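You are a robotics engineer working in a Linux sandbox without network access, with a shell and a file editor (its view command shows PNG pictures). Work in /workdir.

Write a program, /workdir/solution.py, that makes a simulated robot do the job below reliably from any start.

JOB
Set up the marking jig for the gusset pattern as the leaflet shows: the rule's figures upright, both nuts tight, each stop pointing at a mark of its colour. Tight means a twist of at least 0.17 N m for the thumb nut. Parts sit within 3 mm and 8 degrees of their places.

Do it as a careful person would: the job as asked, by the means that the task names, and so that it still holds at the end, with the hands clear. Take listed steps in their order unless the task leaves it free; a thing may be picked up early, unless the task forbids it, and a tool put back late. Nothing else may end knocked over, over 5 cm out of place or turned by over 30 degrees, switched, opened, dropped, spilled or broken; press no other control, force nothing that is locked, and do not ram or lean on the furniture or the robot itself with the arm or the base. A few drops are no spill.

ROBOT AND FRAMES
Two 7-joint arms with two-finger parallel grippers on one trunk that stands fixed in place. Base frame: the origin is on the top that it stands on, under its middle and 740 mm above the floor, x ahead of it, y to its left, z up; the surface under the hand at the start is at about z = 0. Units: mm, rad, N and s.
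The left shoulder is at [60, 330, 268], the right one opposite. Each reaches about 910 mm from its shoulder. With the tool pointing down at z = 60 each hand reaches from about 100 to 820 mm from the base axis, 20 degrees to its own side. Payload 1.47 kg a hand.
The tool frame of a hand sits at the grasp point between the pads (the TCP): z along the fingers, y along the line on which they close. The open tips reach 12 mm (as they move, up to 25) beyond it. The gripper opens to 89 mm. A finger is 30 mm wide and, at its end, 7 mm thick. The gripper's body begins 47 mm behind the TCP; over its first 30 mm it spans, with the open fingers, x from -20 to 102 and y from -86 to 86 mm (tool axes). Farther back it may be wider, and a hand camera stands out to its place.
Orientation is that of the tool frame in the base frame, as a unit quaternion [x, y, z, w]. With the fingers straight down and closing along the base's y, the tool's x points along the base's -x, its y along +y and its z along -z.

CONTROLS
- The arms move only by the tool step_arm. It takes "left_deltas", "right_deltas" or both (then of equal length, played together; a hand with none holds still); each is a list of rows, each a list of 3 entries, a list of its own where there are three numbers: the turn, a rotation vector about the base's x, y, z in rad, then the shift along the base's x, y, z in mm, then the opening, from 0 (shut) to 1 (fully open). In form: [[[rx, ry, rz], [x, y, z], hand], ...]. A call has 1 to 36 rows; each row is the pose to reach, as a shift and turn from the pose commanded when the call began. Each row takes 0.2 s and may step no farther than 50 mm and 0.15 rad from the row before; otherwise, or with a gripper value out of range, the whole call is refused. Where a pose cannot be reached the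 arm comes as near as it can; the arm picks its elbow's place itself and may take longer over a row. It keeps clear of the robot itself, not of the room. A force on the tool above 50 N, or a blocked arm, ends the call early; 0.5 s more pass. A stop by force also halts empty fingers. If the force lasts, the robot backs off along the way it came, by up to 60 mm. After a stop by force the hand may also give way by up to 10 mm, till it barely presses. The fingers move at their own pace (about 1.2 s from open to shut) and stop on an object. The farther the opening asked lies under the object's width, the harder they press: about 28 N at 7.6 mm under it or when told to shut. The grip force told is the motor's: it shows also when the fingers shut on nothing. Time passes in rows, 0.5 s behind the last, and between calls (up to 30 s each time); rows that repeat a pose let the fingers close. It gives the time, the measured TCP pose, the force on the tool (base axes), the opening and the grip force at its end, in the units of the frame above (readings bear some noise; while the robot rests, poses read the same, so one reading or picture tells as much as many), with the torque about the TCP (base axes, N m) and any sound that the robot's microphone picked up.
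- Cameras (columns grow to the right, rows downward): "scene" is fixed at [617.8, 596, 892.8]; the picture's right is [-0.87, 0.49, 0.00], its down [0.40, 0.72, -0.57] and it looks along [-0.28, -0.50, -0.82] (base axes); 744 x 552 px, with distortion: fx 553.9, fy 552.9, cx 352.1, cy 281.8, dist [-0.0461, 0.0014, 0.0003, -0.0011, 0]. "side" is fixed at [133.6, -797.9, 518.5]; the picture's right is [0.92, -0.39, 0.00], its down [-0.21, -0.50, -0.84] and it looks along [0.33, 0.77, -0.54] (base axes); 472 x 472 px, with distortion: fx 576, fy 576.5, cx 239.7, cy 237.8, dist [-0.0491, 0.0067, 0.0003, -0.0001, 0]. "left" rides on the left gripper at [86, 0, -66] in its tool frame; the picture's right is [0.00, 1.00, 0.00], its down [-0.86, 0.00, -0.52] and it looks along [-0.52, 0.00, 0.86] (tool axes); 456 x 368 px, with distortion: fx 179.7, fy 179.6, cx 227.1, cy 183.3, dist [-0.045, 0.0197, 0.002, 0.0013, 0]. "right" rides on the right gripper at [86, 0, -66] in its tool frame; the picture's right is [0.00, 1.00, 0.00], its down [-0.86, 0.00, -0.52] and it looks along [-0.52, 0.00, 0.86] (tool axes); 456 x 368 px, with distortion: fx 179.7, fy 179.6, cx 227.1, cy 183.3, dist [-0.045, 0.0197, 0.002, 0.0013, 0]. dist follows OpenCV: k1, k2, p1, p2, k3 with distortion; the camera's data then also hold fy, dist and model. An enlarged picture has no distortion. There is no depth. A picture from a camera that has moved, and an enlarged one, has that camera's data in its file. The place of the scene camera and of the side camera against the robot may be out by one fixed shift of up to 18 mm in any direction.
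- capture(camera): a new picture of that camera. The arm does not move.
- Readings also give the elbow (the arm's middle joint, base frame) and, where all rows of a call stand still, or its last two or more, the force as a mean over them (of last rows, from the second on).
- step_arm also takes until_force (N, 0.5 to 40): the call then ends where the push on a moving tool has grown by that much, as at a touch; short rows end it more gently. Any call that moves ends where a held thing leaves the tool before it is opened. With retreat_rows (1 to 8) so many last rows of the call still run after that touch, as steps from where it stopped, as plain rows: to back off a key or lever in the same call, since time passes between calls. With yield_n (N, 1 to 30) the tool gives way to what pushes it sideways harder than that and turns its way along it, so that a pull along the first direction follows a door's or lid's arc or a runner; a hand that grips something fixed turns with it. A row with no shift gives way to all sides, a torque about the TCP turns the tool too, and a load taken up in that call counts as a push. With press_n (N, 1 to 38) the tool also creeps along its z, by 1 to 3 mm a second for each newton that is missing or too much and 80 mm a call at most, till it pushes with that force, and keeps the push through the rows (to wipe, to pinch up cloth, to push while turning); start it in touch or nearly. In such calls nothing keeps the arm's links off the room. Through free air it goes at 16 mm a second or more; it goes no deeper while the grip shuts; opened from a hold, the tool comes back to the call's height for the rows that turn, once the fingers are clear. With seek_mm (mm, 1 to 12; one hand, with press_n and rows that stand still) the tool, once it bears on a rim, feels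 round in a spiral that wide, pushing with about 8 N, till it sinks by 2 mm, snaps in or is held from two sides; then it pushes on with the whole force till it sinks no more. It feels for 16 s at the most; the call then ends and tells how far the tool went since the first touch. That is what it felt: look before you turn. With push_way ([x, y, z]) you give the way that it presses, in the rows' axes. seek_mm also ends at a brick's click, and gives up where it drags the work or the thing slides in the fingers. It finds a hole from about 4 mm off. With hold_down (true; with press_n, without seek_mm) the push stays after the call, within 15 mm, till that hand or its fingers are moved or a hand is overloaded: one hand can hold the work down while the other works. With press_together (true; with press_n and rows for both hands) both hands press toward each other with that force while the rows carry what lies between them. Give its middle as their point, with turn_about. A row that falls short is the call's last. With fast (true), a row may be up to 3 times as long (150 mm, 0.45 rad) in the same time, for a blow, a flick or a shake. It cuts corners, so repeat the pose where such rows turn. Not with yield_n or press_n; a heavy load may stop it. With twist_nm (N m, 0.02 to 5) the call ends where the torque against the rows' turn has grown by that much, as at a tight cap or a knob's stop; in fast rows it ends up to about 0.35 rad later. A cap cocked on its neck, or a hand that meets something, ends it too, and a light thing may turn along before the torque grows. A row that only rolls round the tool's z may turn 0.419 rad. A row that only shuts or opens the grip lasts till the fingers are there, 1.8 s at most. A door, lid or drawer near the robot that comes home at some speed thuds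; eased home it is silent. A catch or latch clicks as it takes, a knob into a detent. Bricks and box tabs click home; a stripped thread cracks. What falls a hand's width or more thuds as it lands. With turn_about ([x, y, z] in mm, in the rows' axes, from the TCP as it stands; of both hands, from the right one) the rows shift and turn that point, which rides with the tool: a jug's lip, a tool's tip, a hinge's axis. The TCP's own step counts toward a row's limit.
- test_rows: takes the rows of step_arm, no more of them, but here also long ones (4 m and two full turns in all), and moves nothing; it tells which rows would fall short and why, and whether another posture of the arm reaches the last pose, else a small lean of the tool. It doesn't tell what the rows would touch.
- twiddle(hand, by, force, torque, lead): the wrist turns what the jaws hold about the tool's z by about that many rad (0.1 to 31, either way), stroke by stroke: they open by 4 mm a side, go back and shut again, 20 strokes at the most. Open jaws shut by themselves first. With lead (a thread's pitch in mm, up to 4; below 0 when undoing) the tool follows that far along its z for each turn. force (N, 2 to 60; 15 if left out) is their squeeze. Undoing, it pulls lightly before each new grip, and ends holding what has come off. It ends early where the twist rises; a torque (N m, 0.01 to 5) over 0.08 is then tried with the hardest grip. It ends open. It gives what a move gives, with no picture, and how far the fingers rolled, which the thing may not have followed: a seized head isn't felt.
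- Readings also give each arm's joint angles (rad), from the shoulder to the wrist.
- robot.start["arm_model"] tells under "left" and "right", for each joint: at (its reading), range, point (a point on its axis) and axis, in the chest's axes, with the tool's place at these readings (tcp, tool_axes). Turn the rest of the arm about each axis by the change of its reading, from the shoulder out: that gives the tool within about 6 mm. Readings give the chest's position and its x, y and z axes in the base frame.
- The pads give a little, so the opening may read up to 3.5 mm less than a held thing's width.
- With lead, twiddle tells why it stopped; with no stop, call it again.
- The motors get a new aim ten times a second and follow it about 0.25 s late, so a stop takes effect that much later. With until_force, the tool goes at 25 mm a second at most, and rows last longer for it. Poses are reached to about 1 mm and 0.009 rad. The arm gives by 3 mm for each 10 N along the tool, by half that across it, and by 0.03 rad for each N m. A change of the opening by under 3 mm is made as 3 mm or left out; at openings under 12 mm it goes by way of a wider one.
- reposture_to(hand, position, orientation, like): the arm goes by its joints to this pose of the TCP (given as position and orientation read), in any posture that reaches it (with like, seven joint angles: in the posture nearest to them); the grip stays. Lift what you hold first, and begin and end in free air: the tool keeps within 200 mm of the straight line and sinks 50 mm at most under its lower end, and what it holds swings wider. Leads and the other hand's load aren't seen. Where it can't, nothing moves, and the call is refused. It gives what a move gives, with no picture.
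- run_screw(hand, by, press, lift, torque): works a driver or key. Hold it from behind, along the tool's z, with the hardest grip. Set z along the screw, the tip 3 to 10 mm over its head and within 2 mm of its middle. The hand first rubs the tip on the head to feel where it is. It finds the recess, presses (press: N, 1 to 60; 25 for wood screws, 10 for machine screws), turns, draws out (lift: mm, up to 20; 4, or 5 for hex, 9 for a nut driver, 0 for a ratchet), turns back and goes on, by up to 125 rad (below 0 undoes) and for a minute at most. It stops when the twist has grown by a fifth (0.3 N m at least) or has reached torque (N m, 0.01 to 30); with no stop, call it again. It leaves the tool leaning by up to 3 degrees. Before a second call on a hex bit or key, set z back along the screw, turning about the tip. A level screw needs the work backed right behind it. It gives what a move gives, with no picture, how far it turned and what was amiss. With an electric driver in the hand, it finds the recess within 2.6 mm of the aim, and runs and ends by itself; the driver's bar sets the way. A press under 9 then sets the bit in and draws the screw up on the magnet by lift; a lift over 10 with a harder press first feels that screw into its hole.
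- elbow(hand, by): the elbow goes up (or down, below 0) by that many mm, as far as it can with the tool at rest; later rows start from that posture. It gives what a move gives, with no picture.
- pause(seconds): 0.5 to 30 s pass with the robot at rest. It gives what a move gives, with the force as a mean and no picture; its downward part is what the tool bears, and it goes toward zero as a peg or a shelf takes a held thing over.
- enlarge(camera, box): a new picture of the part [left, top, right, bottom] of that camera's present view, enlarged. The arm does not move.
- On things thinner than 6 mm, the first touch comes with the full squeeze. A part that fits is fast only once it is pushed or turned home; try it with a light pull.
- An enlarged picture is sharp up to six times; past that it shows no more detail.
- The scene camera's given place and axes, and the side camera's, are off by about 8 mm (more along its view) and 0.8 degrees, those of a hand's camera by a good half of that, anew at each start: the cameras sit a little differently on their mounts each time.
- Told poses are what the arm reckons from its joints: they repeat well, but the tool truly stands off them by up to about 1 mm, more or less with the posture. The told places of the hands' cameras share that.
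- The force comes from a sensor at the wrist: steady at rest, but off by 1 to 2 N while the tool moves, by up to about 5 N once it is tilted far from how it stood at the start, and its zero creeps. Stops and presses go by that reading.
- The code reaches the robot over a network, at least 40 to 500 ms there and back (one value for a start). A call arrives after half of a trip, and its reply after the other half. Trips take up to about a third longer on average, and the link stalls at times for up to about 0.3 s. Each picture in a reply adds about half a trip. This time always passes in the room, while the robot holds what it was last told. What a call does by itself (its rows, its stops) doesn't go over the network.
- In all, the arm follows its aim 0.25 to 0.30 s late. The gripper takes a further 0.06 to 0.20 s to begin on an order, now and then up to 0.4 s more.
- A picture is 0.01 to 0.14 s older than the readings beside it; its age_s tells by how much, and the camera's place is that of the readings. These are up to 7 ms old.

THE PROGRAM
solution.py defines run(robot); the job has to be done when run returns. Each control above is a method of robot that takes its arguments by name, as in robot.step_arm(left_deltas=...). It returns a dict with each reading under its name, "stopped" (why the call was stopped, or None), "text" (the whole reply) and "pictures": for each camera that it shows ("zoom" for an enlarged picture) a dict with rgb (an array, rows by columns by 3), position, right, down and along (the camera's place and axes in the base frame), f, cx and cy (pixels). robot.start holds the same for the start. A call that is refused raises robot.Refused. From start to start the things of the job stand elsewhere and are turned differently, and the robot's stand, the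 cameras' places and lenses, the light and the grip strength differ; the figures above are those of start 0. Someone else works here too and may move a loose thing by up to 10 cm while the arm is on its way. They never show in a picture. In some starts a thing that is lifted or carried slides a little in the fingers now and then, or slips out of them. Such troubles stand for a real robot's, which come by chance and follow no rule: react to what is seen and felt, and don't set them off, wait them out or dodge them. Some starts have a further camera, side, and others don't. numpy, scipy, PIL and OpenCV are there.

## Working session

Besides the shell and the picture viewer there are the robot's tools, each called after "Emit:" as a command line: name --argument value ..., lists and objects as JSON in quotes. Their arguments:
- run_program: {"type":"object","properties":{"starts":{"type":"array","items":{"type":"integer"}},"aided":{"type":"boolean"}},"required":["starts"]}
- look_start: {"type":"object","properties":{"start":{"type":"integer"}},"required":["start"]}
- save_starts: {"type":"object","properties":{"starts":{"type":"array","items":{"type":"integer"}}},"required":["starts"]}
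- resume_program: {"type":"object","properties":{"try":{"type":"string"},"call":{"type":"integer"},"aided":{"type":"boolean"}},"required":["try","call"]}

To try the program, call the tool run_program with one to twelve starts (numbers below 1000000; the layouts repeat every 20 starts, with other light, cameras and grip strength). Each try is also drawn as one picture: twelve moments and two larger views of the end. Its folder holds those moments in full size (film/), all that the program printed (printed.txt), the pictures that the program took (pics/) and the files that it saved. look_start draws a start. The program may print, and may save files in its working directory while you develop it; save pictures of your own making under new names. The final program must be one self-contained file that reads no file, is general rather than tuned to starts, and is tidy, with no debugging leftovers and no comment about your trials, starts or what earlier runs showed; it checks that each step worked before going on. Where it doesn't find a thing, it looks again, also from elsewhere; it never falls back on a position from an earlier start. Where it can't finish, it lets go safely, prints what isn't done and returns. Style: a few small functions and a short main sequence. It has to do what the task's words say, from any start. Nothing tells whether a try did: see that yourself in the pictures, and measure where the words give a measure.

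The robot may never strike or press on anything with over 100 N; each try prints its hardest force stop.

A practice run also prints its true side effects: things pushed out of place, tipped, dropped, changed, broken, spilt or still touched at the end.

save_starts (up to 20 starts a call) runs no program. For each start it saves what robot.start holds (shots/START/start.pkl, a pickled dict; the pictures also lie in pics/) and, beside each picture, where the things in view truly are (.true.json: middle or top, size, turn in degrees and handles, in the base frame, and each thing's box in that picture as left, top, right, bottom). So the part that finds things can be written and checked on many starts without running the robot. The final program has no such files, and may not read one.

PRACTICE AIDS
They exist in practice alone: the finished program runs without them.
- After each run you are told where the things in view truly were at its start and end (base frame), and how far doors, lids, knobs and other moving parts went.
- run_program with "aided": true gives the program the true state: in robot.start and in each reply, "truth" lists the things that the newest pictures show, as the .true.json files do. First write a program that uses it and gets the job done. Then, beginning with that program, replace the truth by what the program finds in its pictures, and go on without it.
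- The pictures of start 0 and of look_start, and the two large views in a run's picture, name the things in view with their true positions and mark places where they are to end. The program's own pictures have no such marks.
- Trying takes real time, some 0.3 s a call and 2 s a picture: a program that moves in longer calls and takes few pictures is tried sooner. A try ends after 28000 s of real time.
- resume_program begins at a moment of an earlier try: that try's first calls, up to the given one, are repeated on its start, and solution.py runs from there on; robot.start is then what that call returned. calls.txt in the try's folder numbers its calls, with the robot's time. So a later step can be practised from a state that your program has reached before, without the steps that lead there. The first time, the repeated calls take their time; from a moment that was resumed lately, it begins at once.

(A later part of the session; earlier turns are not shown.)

```bash
cd /workdir; cat /tmp/rs_a.txt /tmp/rs_b.txt | tail -60; pgrep -af rs.py; wc -l src/*.py
```

```text
== seed 20 [376.9  50.    0. ] yaw-110 up0
  legs 17 bad 0
== seed 21 [353.   29.4   0. ] yaw-104 up0
  legs 17 bad 0
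== seed 22 [325.  129.5   0. ] yaw32 up0
  legs 21 bad 0
== seed 23 [340.4 271.2   0. ] yaw168 up0
   nut left from [516.7 426.8  12.3] yaw67 up90 w24.0/35 gc1.5 lean30>60 str 0.0 1.9 tight 1.7 0.0 REST [264. 100.   0.] yaw30 up0 7s
   nut right from [264. 100.   0.] yaw165 up0 w24.0/35 gc-0.0 lean0>0 str 0.1 0.1 tight 0.3 0.0 REST [ 404. -280.    0.] yaw120 up0 2s
   nut right from [ 404. -280.    0.] yaw120 up0 w24.0/35 gc-0.0 lean0>0 str 0.0 0.0 tight 0.3 0.0 REST [264. 100.   0.] yaw180 up0 1s
   nut right from [264. 100.   0.] yaw-60 up0 w24.0/35 gc-0.0 lean0>0 str 0.0 0.0 tight 0.3 0.0 REST [ 404. -280.    0.] yaw120 up0 1s
   nut right from [ 404. -280.    0.] yaw120 up0 w24.0/35 gc-0.0 lean0>0 str 0.0 0.0 tight 0.3 0.0 REST [264. 100.   0.] yaw180 up0 1s
   nut right from [264. 100.   0.] yaw180 up0 w24.0/35 gc-0.0 lean0>0 str 0.0 0.0 tight 0.3 0.0 REST [ 404. -280.    0.] yaw120 up0 1s
   nut right from [ 404. -280.    0.] yaw120 up0 w24.0/35 gc-0.0 lean0>0 str 0.0 0.0 tight 0.3 0.0 REST [264. 100.   0.] yaw180 up0 1s
   nut right from [264. 100.   0.] yaw180 up0 w24.0/35 gc-0.0 lean0>0 str 0.0 0.0 tight 0.3 0.0 REST [ 404. -280.    0.] yaw120 up0 1s FAILED
   PUSH red stop [ 509.1 -187.     8.1] yaw-76 up90 [28.  0.  0.]
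   red stop right from [ 534.3 -187.     8.1] yaw-76 up90 w19.5/30 gc0.7 lean0>0 str 0.0 0.0 tight 0.4 0.0 REST [280.1 104.5   7.8] yaw0 up90 4s
   red stop right from [280.1 104.5   7.8] yaw0 up90 w19.5/30 gc1.9 lean50>40 str 0.0 0.3 tight 0.3 0.0 REST [386.3 103.9  12. ] yaw-30 up0 9s
   red stop right from [386.3 103.9  12. ] yaw-30 up0 w19.5/30 gc0.4 lean0>0 str 0.0 0.0 tight 0.3 0.0 SEAT [304.8 225.6  20. ] yaw168 up0 1s 
  legs 28 bad 1
== seed 24 [306.5  14.6   0. ] yaw-153 up0
  legs 19 bad 0
== seed 25 [379.4  -9.7   0. ] yaw78 up0
  legs 19 bad 0
== seed 26 [327.4  20.4   0. ] yaw24 up0
  legs 17 bad 0
== seed 28 [349.7  92.1   0. ] yaw-84 up0
  legs 18 bad 0
== seed 29 [306.1  16.3   0. ] yaw-173 up0
  legs 16 bad 0
== seed 30 [283.1 116.8   0. ] yaw-12 up0
== seed 40 [387.5  28.    0. ] yaw97 up0
  legs 18 bad 0
== seed 41 [363.4  39.1   0. ] yaw45 up0
  legs 18 bad 0
== seed 42 [349.4 143.9   0. ] yaw-51 up0
  legs 21 bad 0
== seed 43 [349.2 244.8   0. ] yaw152 up0
   nut left from [525.8 427.   12.3] yaw-37 up90 w24.0/35 gc1.1 lean40>50 str 0.5 1.7 tight 0.9 0.6 REST [264. 100.   0.] yaw30 up0 3s
   nut right from [264. 100.   0.] yaw165 up0 w24.0/35 gc-0.0 lean0>0 str 0.1 0.1 tight 0.3 0.0 REST [ 404. -280.    0.] yaw120 up0 2s
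   nut right from [ 404. -280.    0.] yaw120 up0 w24.0/35 gc-0.0 lean0>0 str 0.0 0.0 tight 0.3 0.0 REST [264. 100.   0.] yaw180 up0 1s
   nut right from [264. 100.   0.] yaw-60 up0 w24.0/35 gc-0.0 lean0>0 str 0.0 0.0 tight 0.3 0.0 REST [ 404. -280.    0.] yaw120 up0 1s
   nut right from [ 404. -280.    0.] yaw120 up0 w24.0/35 gc-0.0 lean0>0 str 0.0 0.0 tight 0.3 0.0 REST [264. 100.   0.] yaw180 up0 1s
   nut right from [264. 100.   0.] yaw180 up0 w24.0/35 gc-0.0 lean0>0 str 0.0 0.0 tight 0.3 0.0 REST [ 404. -280.    0.] yaw120 up0 1s
   nut right from [ 404. -280.    0.] yaw120 up0 w24.0/35 gc-0.0 lean0>0 str 0.0 0.0 tight 0.3 0.0 REST [264. 100.   0.] yaw180 up0 1s
   nut right from [264. 100.   0.] yaw180 up0 w24.0/35 gc-0.0 lean0>0 str 0.0 0.0 tight 0.3 0.0 REST [ 404. -280.    0.] yaw120 up0 1s FAILED
   PUSH red stop [430.6 -58.5  15.2] yaw-41 up90 [-7. 27.  0.]
   red stop right from [424.1 -34.1  15.2] yaw-41 up90 w19.5/26 gc2.3 lean40>50 str 0.1 0.5 tight 2.0 0.0 REST [266.3 103.9  12. ] yaw-30 up0 7s
   red stop right from [266.3 103.9  12. ] yaw-30 up0 w19.5/30 gc0.4 lean0>0 str 0.0 0.0 tight 0.3 0.0 SEAT [302.3 210.9  20. ] yaw152 up0 1s 
  legs 28 bad 1
== seed 44 [294.    5.8   0. ] yaw146 up0
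  legs 20 bad 0
== seed 45 [404.2  22.    0. ] yaw-85 up0
  legs 19 bad 0
== seed 46 [335.2  62.3   0. ] yaw31 up0
  legs 17 bad 0
== seed 48 [334.   70.7   0. ] yaw-82 up0
  206 src/a_geom.py
  171 src/b_shapes.py
   81 src/c_view.py
  115 src/d_fit.py
  238 src/d_search.py
  227 src/e_arm.py
  312 src/f_bench.py
  272 src/g_plan.py
  339 src/h_work.py
   86 src/z_dev.py
 2047 total
```

```bash
pkill -f rs.py; cd /workdir; cat src/*.py > solution.py; cat src/a_geom.py src/b_shapes.py src/c_view.py
```

```text
"""Set up the gusset marking jig as its leaflet shows."""
import contextlib
import copy
import functools
import itertools
import operator
from dataclasses import dataclass

import cv2
import numpy as np
from scipy.spatial import ConvexHull
from scipy.spatial.transform import Rotation

# ---------------------------------------------------------------- poses (4 x 4, mm)

X, Y, Z = np.eye(3)
inv = np.linalg.inv
norm = np.linalg.norm
first = operator.itemgetter(0)


def pose(shift=(0, 0, 0), turn=(0, 0, 0)):
    T = np.eye(4)
    T[:3, :3] = cv2.Rodrigues(np.array(turn, float))[0]
    T[:3, 3] = shift
    return T


def flat(x, y, z=0.0, yaw=0.0):
    return pose((x, y, z), (0, 0, yaw))


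def frame(origin, y_axis, z_axis):
    T = pose(origin)
    T[:3, :3] = np.c_[np.cross(y_axis, z_axis), y_axis, z_axis]
    return T


def apply(T, points):
    return np.asarray(points, float) @ T[:3, :3].T + T[:3, 3]


def shifted(T, shift):
    return pose(shift) @ T


def yaw_of(T):
    return np.arctan2(T[1, 0], T[0, 0])


def turn_between(A, B):
    """Rotation vector, in base axes, that turns A into B."""
    return Rotation.from_matrix(B[:3, :3] @ A[:3, :3].T).as_rotvec()


def gap(A, B):
    """Distance (mm) and angle (degrees) between two poses."""
    return norm(A[:3, 3] - B[:3, 3]), np.degrees(norm(turn_between(A, B)))


def unit(v):
    return v / (norm(v, axis=-1, keepdims=True) + 1e-12)


def lifted(T, height):
    return shifted(T, (0, 0, height))


def backed(tool, distance):
    return tool @ pose((0, 0, -distance))


def lean_of(tool):
    """How many degrees the tool is off pointing straight down."""
    return np.degrees(np.arccos(np.clip(-tool[2, 2], -1, 1)))


def distinct(directions):
    """The directions without those that repeat or oppose an earlier one."""
    return directions[~np.triu(abs(directions @ directions.T) > 0.999, 1).any(0)]


# ---------------------------------------------------------------- shapes made of convex solids

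class Solid:
    """A convex body: its corners, its face planes and its edges with their two faces."""

    def __init__(self, corners):
        self.corners = np.array(corners, float)
        hull = ConvexHull(self.corners)
        self.planes = np.unique(hull.equations.round(4), axis=0)
        self.edges = []
        for i, neighbours in enumerate(hull.neighbors):
            for k, j in enumerate(neighbours):
                normals = hull.equations[[i, j], :3]
                if j > i and normals[0] @ normals[1] < 0.9999:
                    self.edges.append((*self.corners[np.delete(hull.simplices[i], k)], *normals))
        self.faces = distinct(self.planes[:, :3])
        self.runs = distinct(unit(np.array([b - a for a, b, *_ in self.edges])))
        self.centre = (self.corners.min(0) + self.corners.max(0)) / 2
        self.radius = norm(self.corners - self.centre, axis=1).max()

    def distance(self, points):
        """Negative inside; outside it is never more than the true distance."""
        return (points @ self.planes[:, :3].T + self.planes[:, 3]).max(-1)

    def hides(self, eye, points):
        at_eye = self.planes[:, :3] @ eye + self.planes[:, 3] + 0.2
        at_end = points @ self.planes[:, :3].T + self.planes[:, 3] + 0.2
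        cross = at_eye / (at_eye - at_end + 1e-12)
        enter = np.where(at_eye > 0, np.where(at_end < 0, cross, 2), 0).max(1)
        leave = np.where((at_eye <= 0) & (at_end > 0), cross, 1).min(1)
        return enter < leave


def box(xs, ys, zs):
    return Solid(list(itertools.product(xs, ys, zs)))


def circle(x, y, z, radius, n=24):
    a = np.arange(n) * 2 * np.pi / n
    return np.c_[x + radius * np.cos(a), y + radius * np.sin(a), np.full(n, z)]


def rectangle(x, y, z, half_x, half_y):
    return np.array([[x + i * half_x, y + j * half_y, z] for i, j in ((-1, -1), (1, -1), (1, 1), (-1, 1))])


def turned(profile, x=0, y=0, n=24):
    """A round solid from (radius, height) pairs."""
    return Solid(np.vstack([circle(x, y, z, r, n) for r, z in profile]))


def along(a, b, spacing):
    n = max(1, round(norm(b - a) / spacing))
    return a + np.outer((np.arange(n) + 0.5) / n, b - a)


class Shape:
    """Solids, and closed outlines drawn on them, sampled along their edges."""

    def __init__(self, solids, outlines=(), spacing=1.5, downward=()):
        self.solids = solids
        self.corners = np.vstack([s.corners for s in solids])
        self.centre = (self.corners.min(0) + self.corners.max(0)) / 2
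        self.radius = norm(self.corners - self.centre, axis=1).max()
        edges = [e for s in solids for e in s.edges]
        for loops, normal in ((outlines, Z), (downward, -Z)):
            edges += [(a, b, normal, normal) for loop in loops for a, b in zip(loop, np.roll(loop, -1, 0))]
        samples = np.array([[p, unit(b - a), n0, n1] for a, b, n0, n1 in edges
                            for p in along(a, b, max(spacing, norm(b - a) / 40))])
        self.points, self.tangents, self.normals = samples[:, 0], samples[:, 1], samples[:, 2:]
        bend = (samples[:, 2] * samples[:, 3]).sum(1)
        self.sharp = (bend < 0.85) | (bend > 0.9999)

    def distance(self, points):
        return np.min([s.distance(points) for s in self.solids], 0)

    def hides(self, eye, points):
        hidden = np.zeros(len(points), bool)
        rays = unit(points - eye)
        for s in self.solids:
            near = np.flatnonzero(norm(np.cross(rays, s.centre - eye), axis=1) < s.radius)
            if len(near):
                hidden[near] |= s.hides(eye, points[near])
        return hidden

    def visible(self, eye):
        """Indices of the edge samples that show from the eye, and which of them are silhouette."""
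        facing = np.einsum('nkj,nj->nk', self.normals, unit(eye - self.points)) > 0.02
        rim = facing[:, 0] != facing[:, 1]
        seen = np.flatnonzero(rim | (facing.all(1) & self.sharp))
        seen = seen[~self.hides(eye, self.points[seen])]
        return seen, rim[seen]


def separation(a, A, b, B):
    """The width of the widest slab between two solids at these poses; negative if they overlap."""
    T = inv(A) @ B
    across = np.cross(a.runs[:, None], b.runs @ T[:3, :3].T).reshape(-1, 3)
    axes = np.vstack([a.faces, b.faces @ T[:3, :3].T, unit(across[norm(across, axis=1) > 0.05])])
    one, other = a.corners @ axes.T, apply(T, b.corners) @ axes.T
    return np.maximum(one.min(0) - other.max(0), other.min(0) - one.max(0)).max()


class Space:
    """The room that some things take up."""

    def __init__(self, things):
        self.bodies = [(solid, thing.pose) for thing in things for solid in thing.shape.solids]
        corners = [apply(T, solid.corners) for solid, T in self.bodies]
        self.low, self.high = np.array([c.min(0) for c in corners]), np.array([c.max(0) for c in corners])

    def clearance(self, shape, T, enough, hopeless=-np.inf):
        """How far the shape keeps off the things; exact only between hopeless and enough."""
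        least = enough
        for solid in shape.solids:
            corners = apply(T, solid.corners)
            gaps = np.maximum(self.low - corners.max(0), corners.min(0) - self.high).max(1)
            for k in np.flatnonzero(gaps < least):
                least = min(least, max(gaps[k], separation(solid, T, *self.bodies[k])))
                if least < hopeless:
                    return least
        return least


# ---------------------------------------------------------------- the things of the job

SLOTS = 25.4 * np.arange(-5, 6)


def block(x, y, half_x, half_y, bottom, top):
    return box((x - half_x, x + half_x), (y - half_y, y + half_y), (bottom, top))


def peg(y=0):
    return Solid(np.vstack([rectangle(0, y, 1, 4, 6), rectangle(0, y, -9.8, 4, 6), rectangle(0, y, -12, 2.5, 4.5)]))


def tray():
    return ([block(0, 0, 159.5, 109.5, 0, 7)] + [block(0, y, 159.5, 2, 0, 11) for y in (-107.5, 107.5)]
            + [block(x, 0, 2, 109.5, 0, 11) for x in (-157.5, 157.5)])


def line(a, b):
    return np.array([a, b], float)


def flips(middle, *quarters):
    """Turns about a point, each given in quarter turns about x, y and z."""
    return [pose(middle) @ pose(turn=np.multiply(q, np.pi / 2)) @ inv(pose(middle)) for q in quarters]


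def fingertip(opening):
    """How far the fingertips reach beyond the TCP."""
    return np.sqrt(55 ** 2 - (opening / 2 - 8.94) ** 2) - 29.64


@functools.cache
def hand_shape(opening, shut_to=None, wrist=True):
    """The hand in its tool frame, fingers first; they include the way that they go in shutting to a width."""
    half, inner = opening / 2, (shut_to or opening) / 2
    tip = max(fingertip(opening), fingertip(2 * inner))
    solids = []
    for s in (-1, 1):
        knuckle = ((half + 3, tip - 40), (half + 18, tip - 42), (min(half + 50, 88), tip - 66), (50, -75), (10, -47))
        solids += [box((-15.3, 15.3), (s * inner, s * (half + 7)), (tip - 40, tip)),
                   box((-8.5, 8.5), (s * (half + 1), s * (half + 13.5)), (tip - 45, tip - 8)),
                   Solid([(x, s * y, z) for x in (-14, 14) for y, z in knuckle])]
    solids.append(Solid(np.vstack([rectangle(0, 0, -47, 25, 52), rectangle(0, 0, -150, 38, 52)])))
    if wrist:
        camera = ((92, -61), (107, -84), (86, -104), (30, -128), (66, -78))
        solids += [Solid([(x, y, z) for y in (-16, 16) for x, z in camera]), block(-43, 0, 14, 18, -120, -80),
                   turned(((50, -140), (50, -270)), n=12)]
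    return Shape(solids, spacing=4)


WRIST = Shape([turned(((30, -180), (70, -215), (82, -250), (60, -295)), 42, 0, 12)], spacing=20)
JIG = Shape([block(0, 0, 190, 72, 0, 20), turned(((9, 20), (9, 32)), 172, -45)]
            + [turned(((3, 20), (3, 34), (2, 35)), x, 23, 12) for x in (-168, 168)]
            + [turned(((2.5, 20), (2.5, 26), (1.35, 28)), x, y, 12) for x, y in ((-142, -23), (142, -35))],
            [rectangle(x, 52, 20, 4.3, 6.3) for x in SLOTS]
            + [rectangle(-165, y, 20, 4.4, 6.4) for y in (-25, -55)] + [circle(172, -45, 32, 5.5)], spacing=3)
LEFT_TRAY = Shape(tray() + [block(-110, -79, 14, 14, 7, 31), block(-20, -79, 29.7, 12.8, 7, 21)]
                  + [block(x, y, 4.8, 20, 7, 21) for x in (-100, 100) for y in (-19, 59)]
                  + [turned(((r, 7), (r, top)), x, -79, 8) for x in (70, 130) for r, top in ((7, 13), (2.6, 23))],
                  [rectangle(x, -79, 21, 6.4, 4.4) for x in (-35, -5)], spacing=3)
RIGHT_TRAY = Shape(tray() + [block(37.5, 25, 14.7, 62.5, 7, 21), block(113.7, 0, 14.7, 87.5, 7, 21)],
                   [rectangle(x, y, 21, 6.4, 4.4) for x in (37.5, 113.7) for y in (-75, -25, 25, 75)][1:], spacing=3)
LEAFLET = Shape([Solid([(x, y, z) for y in (-210, 210) for x, z in ((0, 0), (0, 5), (154, 270), (300, 0))])], spacing=5)
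TABLE = Shape([box((-200, 1000), (-900, 900), (-100, 0))])
WALL = Shape([box((205, 300), (-1500, 1500), (0, 1500))])  # from the leaflet's foot
TRUNK = Shape([turned(((55, 0), (55, 85)), n=12), block(-10, 0, 90, 26, 75, 113),
               turned(((25, 100), (25, 700)), -15, 0, 8)]
              + [turned(((r, 0), (r, top)), 60, y, 12) for y in (-330, 330) for r, top in ((67, 15), (52, 330))],
              spacing=20)


@dataclass(eq=False)
class Kind:
    """A kind of loose part. Its frame has z up and its origin on the face that it sits on in the jig."""
    name: str
    count: int
    shape: Shape
    colours: tuple         # its own, then those of its trim
    waists: list = ()      # boxes that can be gripped: middle, half sizes, the axis to shut along, and a cost
    likeness: int = 1      # how many turns about z leave it the same
    rests: list = ()       # for putting it aside: directions that may point up, each with how far it may then drop
    entry: float = 0.0     # how far above its seat it meets the jig's studs, pins or slots
    slack: tuple = (0, 0)  # how far short a finger's touch may stop the hand in taking and in fitting it
    lean: float = 62.0     # how many degrees the hand may lean in fitting it
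    bite: float = 0.0      # how far under a flat strip the fingertips reach to hold it by its edges
    squeeze: float = 8.0   # how far under its width the fingers are told to shut
    leeway: float = 2.3    # how far off its place it may be seen to sit
    marks: tuple = ()      # points where the trim's colours tell its ends apart
    twins: list = ()       # turns that leave its body where it is and move only what stands out from it

    def turns(self):
        return [flat(0, 0, 0, 2 * np.pi * k / self.likeness) for k in range(self.likeness)]


RULE = Kind(
    "rule", 1,
    Shape([block(0, 0, 180, 15, 0, 3)],
          [circle(x, 0, 3, 3.6) for x in (-168, 168)] + [line((x, -14, 3), (x, 14, 3)) for x in (-160, -152.4)]
          + [line((x, y, 3), (x, y + 5, 3)) for x in SLOTS for y in (-10, 9.5)]),
    colours=("pale", "red"), marks=[(-156.2, y, 3) for y in (-8, 0, 8)],
    entry=15, slack=(2, 8), lean=45, bite=6.5, squeeze=2.5)
PATTERN = Kind(
    "pattern", 1,
    Shape([block(0, 0, 152.4, 29, 0, 2)],
          [circle(-142, 0, 2, 3.1), circle(142, -12, 2, 3.1), line((0, -27, 2), (0, 18, 2))]
          + [circle(x, -4, 2, 23.2, 48) for x in (-85, 108)]),
    colours=("cream", "red", "gold", "blue"), marks=[(x, 25.5, 2) for x in SLOTS],
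    entry=8, slack=(2, 8), lean=45, bite=3.7, squeeze=2.5)
NUT = Kind(
    "nut", 2,
    Shape([turned(((11.3, 3.8), (12, 4.5), (12, 13.2), (11.3, 13.9))), turned(((7.3, 0), (7.3, 5)))],
          [circle(0, 0, 13.9, 3.5)], downward=[circle(0, 0, 0, 3.5)]),
    colours=("gold", "cream", "pale"), likeness=24, twins=flips((0, 0, 8.85), 2 * X),
    waists=[((0, 0, 8.9), (3, 12, 4.4), 1, 0), ((0, 0, 6.95), (5, 5, 6.95), 2, 1)],
    rests=[(up, 5.5) for up in (Z, X, -X)], entry=6, lean=1, leeway=4.8)
FENCE = Kind(
    "fence", 1, Shape([block(0, 0, 10.75, 27.75, 0.2, 17.9), peg(-15), peg(15)]),
    colours=("dark", "pale"), likeness=2, twins=flips((0, 0, 9.05), Y, 2 * Y, -Y),
    waists=[((0, 0, 9), (10.75, 16, 8.8), 0, 0), ((0, 0, 9), (10.75, 27.75, 8.8), 1, 0.3),
            ((7.6, 0, 9), (3.1, 16, 8.85), 2, 1)],
    rests=[(Z, 0), (X, 4), (-X, 4), (-Z, 0)], entry=12)
STOP = Shape([block(0, 0, 7.8, 9.75, 0.3, 19.8), peg(),
              Solid([(x, y, z) for z in (4.8, 9) for x, y in ((-5.9, -9.6), (5.9, -9.6), (0, -18.8))])])
STOPS = [Kind(
    f"{name} stop", count, STOP,
    colours=(colour,), twins=flips((0, 0, 10.05), X, 2 * X, -X, 2 * Y, 2 * Z, 2 * unit(Y + Z), 2 * unit(Y - Z)),
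    waists=[((0, 0, 10), (7.8, 9.75, 9.75), 0, 0), ((0, 0, 14.7), (7.8, 9.75, 5.1), 1, 0),
            ((0, 0, 3.9), (3, 4.5, 15.9), 2, 1), ((0, -4.5, 6.9), (0.5, 14.25, 0.5), 1, 2)],
    rests=[(Z, 0), (X, 4), (-X, 4), (-Y, 4), (-Z, 0)], entry=12)
    for name, colour, count in (("red", "red", 3), ("yellow", "gold", 2), ("blue", "blue", 2))]
SQUARE = Kind(
    "try square", 1,
    Shape([box((-33.5, 37.9), (12.1, 25.3), (0.5, 18.7)), box((-38, 38), (10.6, 27), (0, 1)),
           box((-38, -21.6), (-27.3, 12), (0, 1))], [circle(x, 18.6, 18.7, 2.7, 12) for x in (-20, 24)]),
    colours=("brown", "table", "dark", "gold"), twins=flips((2.2, 18.7, 0), 2 * Z),
    waists=[((0, 18.7, 11), (14, 6.6, 7.7), 1, 0), ((2.2, 18.7, 11), (35.7, 6.6, 7.7), 0, 1.5)], rests=[(Z, 0)])
WEIGHT = Kind(
    "weight", 2,
    Shape([turned(((20.6, 0), (20.6, 14.3), (7, 15.3))), turned(((6.8, 14), (6.8, 26))),
           turned(((9.6, 25), (9.6, 35.3), (8.6, 36.3)))]),
    colours=("gold", "cream", "pale"), likeness=24,
    waists=[((0, 0, 30), (3, 9.6, 5.5), 1, 0), ((0, 0, 8), (4, 20.6, 6.3), 1, 0.3)], rests=[(Z, 0)])
PENCIL = Kind(
    "pencil", 1, Shape([turned(((3.9, 0), (3.9, 90), (0.3, 108)), n=12)]),
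    colours=("green", "wood", "dark"), marks=[(0, 0, z) for z in (94, 96, 98)], likeness=24,
    waists=[((0, 0, 70), (3, 3.7, 14), 1, 0)], rests=[(X, 3), (-X, 3)], entry=26, lean=85, leeway=16)
KINDS = [RULE, PATTERN, PENCIL, FENCE, SQUARE, WEIGHT, *STOPS, NUT]


@dataclass(eq=False)
class Thing:
    """Something on the bench. A part has a kind, and a place in the jig's frame once it is fitted."""
    shape: Shape
    pose: np.ndarray
    kind: Kind = None
    place: np.ndarray = None
    moves: int = 0

    @property
    def centre(self):
        return apply(self.pose, self.shape.centre)

    def distance(self, points):
        return self.shape.distance(apply(inv(self.pose), points))

    def sinks_into(self, other):
        return Space([other]).clearance(self.shape, self.pose, 0) < -4.5


# ---------------------------------------------------------------- pictures

MOUNT = frame((86.3, 0, -67), unit(np.array([-0.8561, 0, -0.5168])), unit(np.array([-0.5168, 0, 0.8561])))


# Materials in light and shade, against the jig's grey: log(red / green), log(blue / green), log(brightness).
COLOURS = {
    "table": [(-0.09, 0.11, -0.35), (-0.11, 0.13, -0.8), (-0.22, 0.21, -0.4), (-0.2, 0.18, -1.1)],
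    "pale": [(0, 0, 0.1), (0, 0, -0.25), (0.04, 0, 0.25), (0.08, -0.05, 0.3), (0.06, -0.03, -0.1)],
    "cream": [(0.1, -0.2, 0.25), (0.11, -0.2, -0.05)],
    "wood": [(0.24, -0.3, -0.25), (0.28, -0.36, -0.8), (0.32, -0.44, -1.2), (0.2, -0.26, 0.1), (0.14, -0.17, -0.5)],
    "dark": [(0.06, 0.01, -0.6), (0.03, 0.02, -1.3), (0.12, -0.08, -1.3)],
    "brown": [(0.39, -0.18, -0.3), (0.41, -0.29, -1.0), (0.49, -0.39, -1.35)],
    "red": [(0.8, -0.05, -0.3), (1.15, -0.15, -0.9), (0.85, -0.3, -0.9)],
    "gold": [(0.27, -0.72, -0.2), (0.29, -1.1, -0.2), (0.42, -1.0, -0.9), (0.13, -0.45, 0.4), (0.3, -0.68, -0.9)],
    "blue": [(-0.3, 0.41, -0.2), (-0.5, 0.52, -0.9), (-0.18, 0.36, -0.85), (-0.02, 0.25, -0.8)],
    "green": [(-0.65, -0.57, -1.0), (-0.25, -0.52, -0.8)],
}
NAMES = np.array([name for name, shades in COLOURS.items() for _ in shades])
SHADES = np.array([shade for shades in COLOURS.values() for shade in shades], 'f4') * np.float32((1, 1, 0.22))
TABLE_GREY = (0.60, 0.67, 0.76)


def told_camera(picture):
    T = pose(picture["position"])
    T[:3, :3] = Rotation.from_matrix(np.c_[picture["right"], picture["down"], picture["along"]]).as_matrix()
    return T


def fill(mask, pixels):
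    cv2.fillConvexPoly(mask, cv2.convexHull((pixels.clip(-9000, 9000) * 16).astype('i4')), 1, shift=4)


class View:
    """An undistorted picture of a hand's camera, with the pose and opening of that hand."""

    def __init__(self, picture, tool, mount, opening, grey):
        self.rgb = np.ascontiguousarray(picture["rgb"])
        self.f, self.centre = picture["f"], np.array([picture["cx"], picture["cy"]])
        self.tool, self.mount, self.opening, self.grey = tool, mount, opening, grey
        self.size = np.array(self.rgb.shape[1::-1])

    def smooth(self):
        return cv2.GaussianBlur(self.rgb.astype('f4'), (0, 0), 0.8)

    def shades(self):
        """For each pixel, the nearest of the known shades."""
        light = np.log(self.smooth / np.float32(self.grey) + 0.04)
        tint = np.dstack([light[..., 0] - light[..., 1], light[..., 2] - light[..., 1], 0.22 * light.mean(2)])
        return (2 * tint @ SHADES.T - (SHADES ** 2).sum(1)).argmax(2).astype('u1')

    def coloured(self, *names):
        return np.isin(NAMES, names).astype('f4')[self.shades]

    def silhouette(self, solids, T):
        mask = np.zeros(self.size[::-1], 'u1')
        for solid in solids:
            fill(mask, self.project(apply(T, solid.corners)))
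        return mask

    @property
    def camera(self):
        return self.tool @ self.mount

    @property
    def eye(self):
        return self.camera[:3, 3]

    def pixels(self, local):
        """Pixels of points given in the camera's frame."""
        return self.centre + self.f * local[..., :2] / np.maximum(local[..., 2:], 1.0)

    def project(self, points):
        return self.pixels(apply(inv(self.camera), points))

    def holds(self, pixels, margin=2):
        return ((pixels >= margin) & (pixels < self.size - 1 - margin)).all(-1)
```

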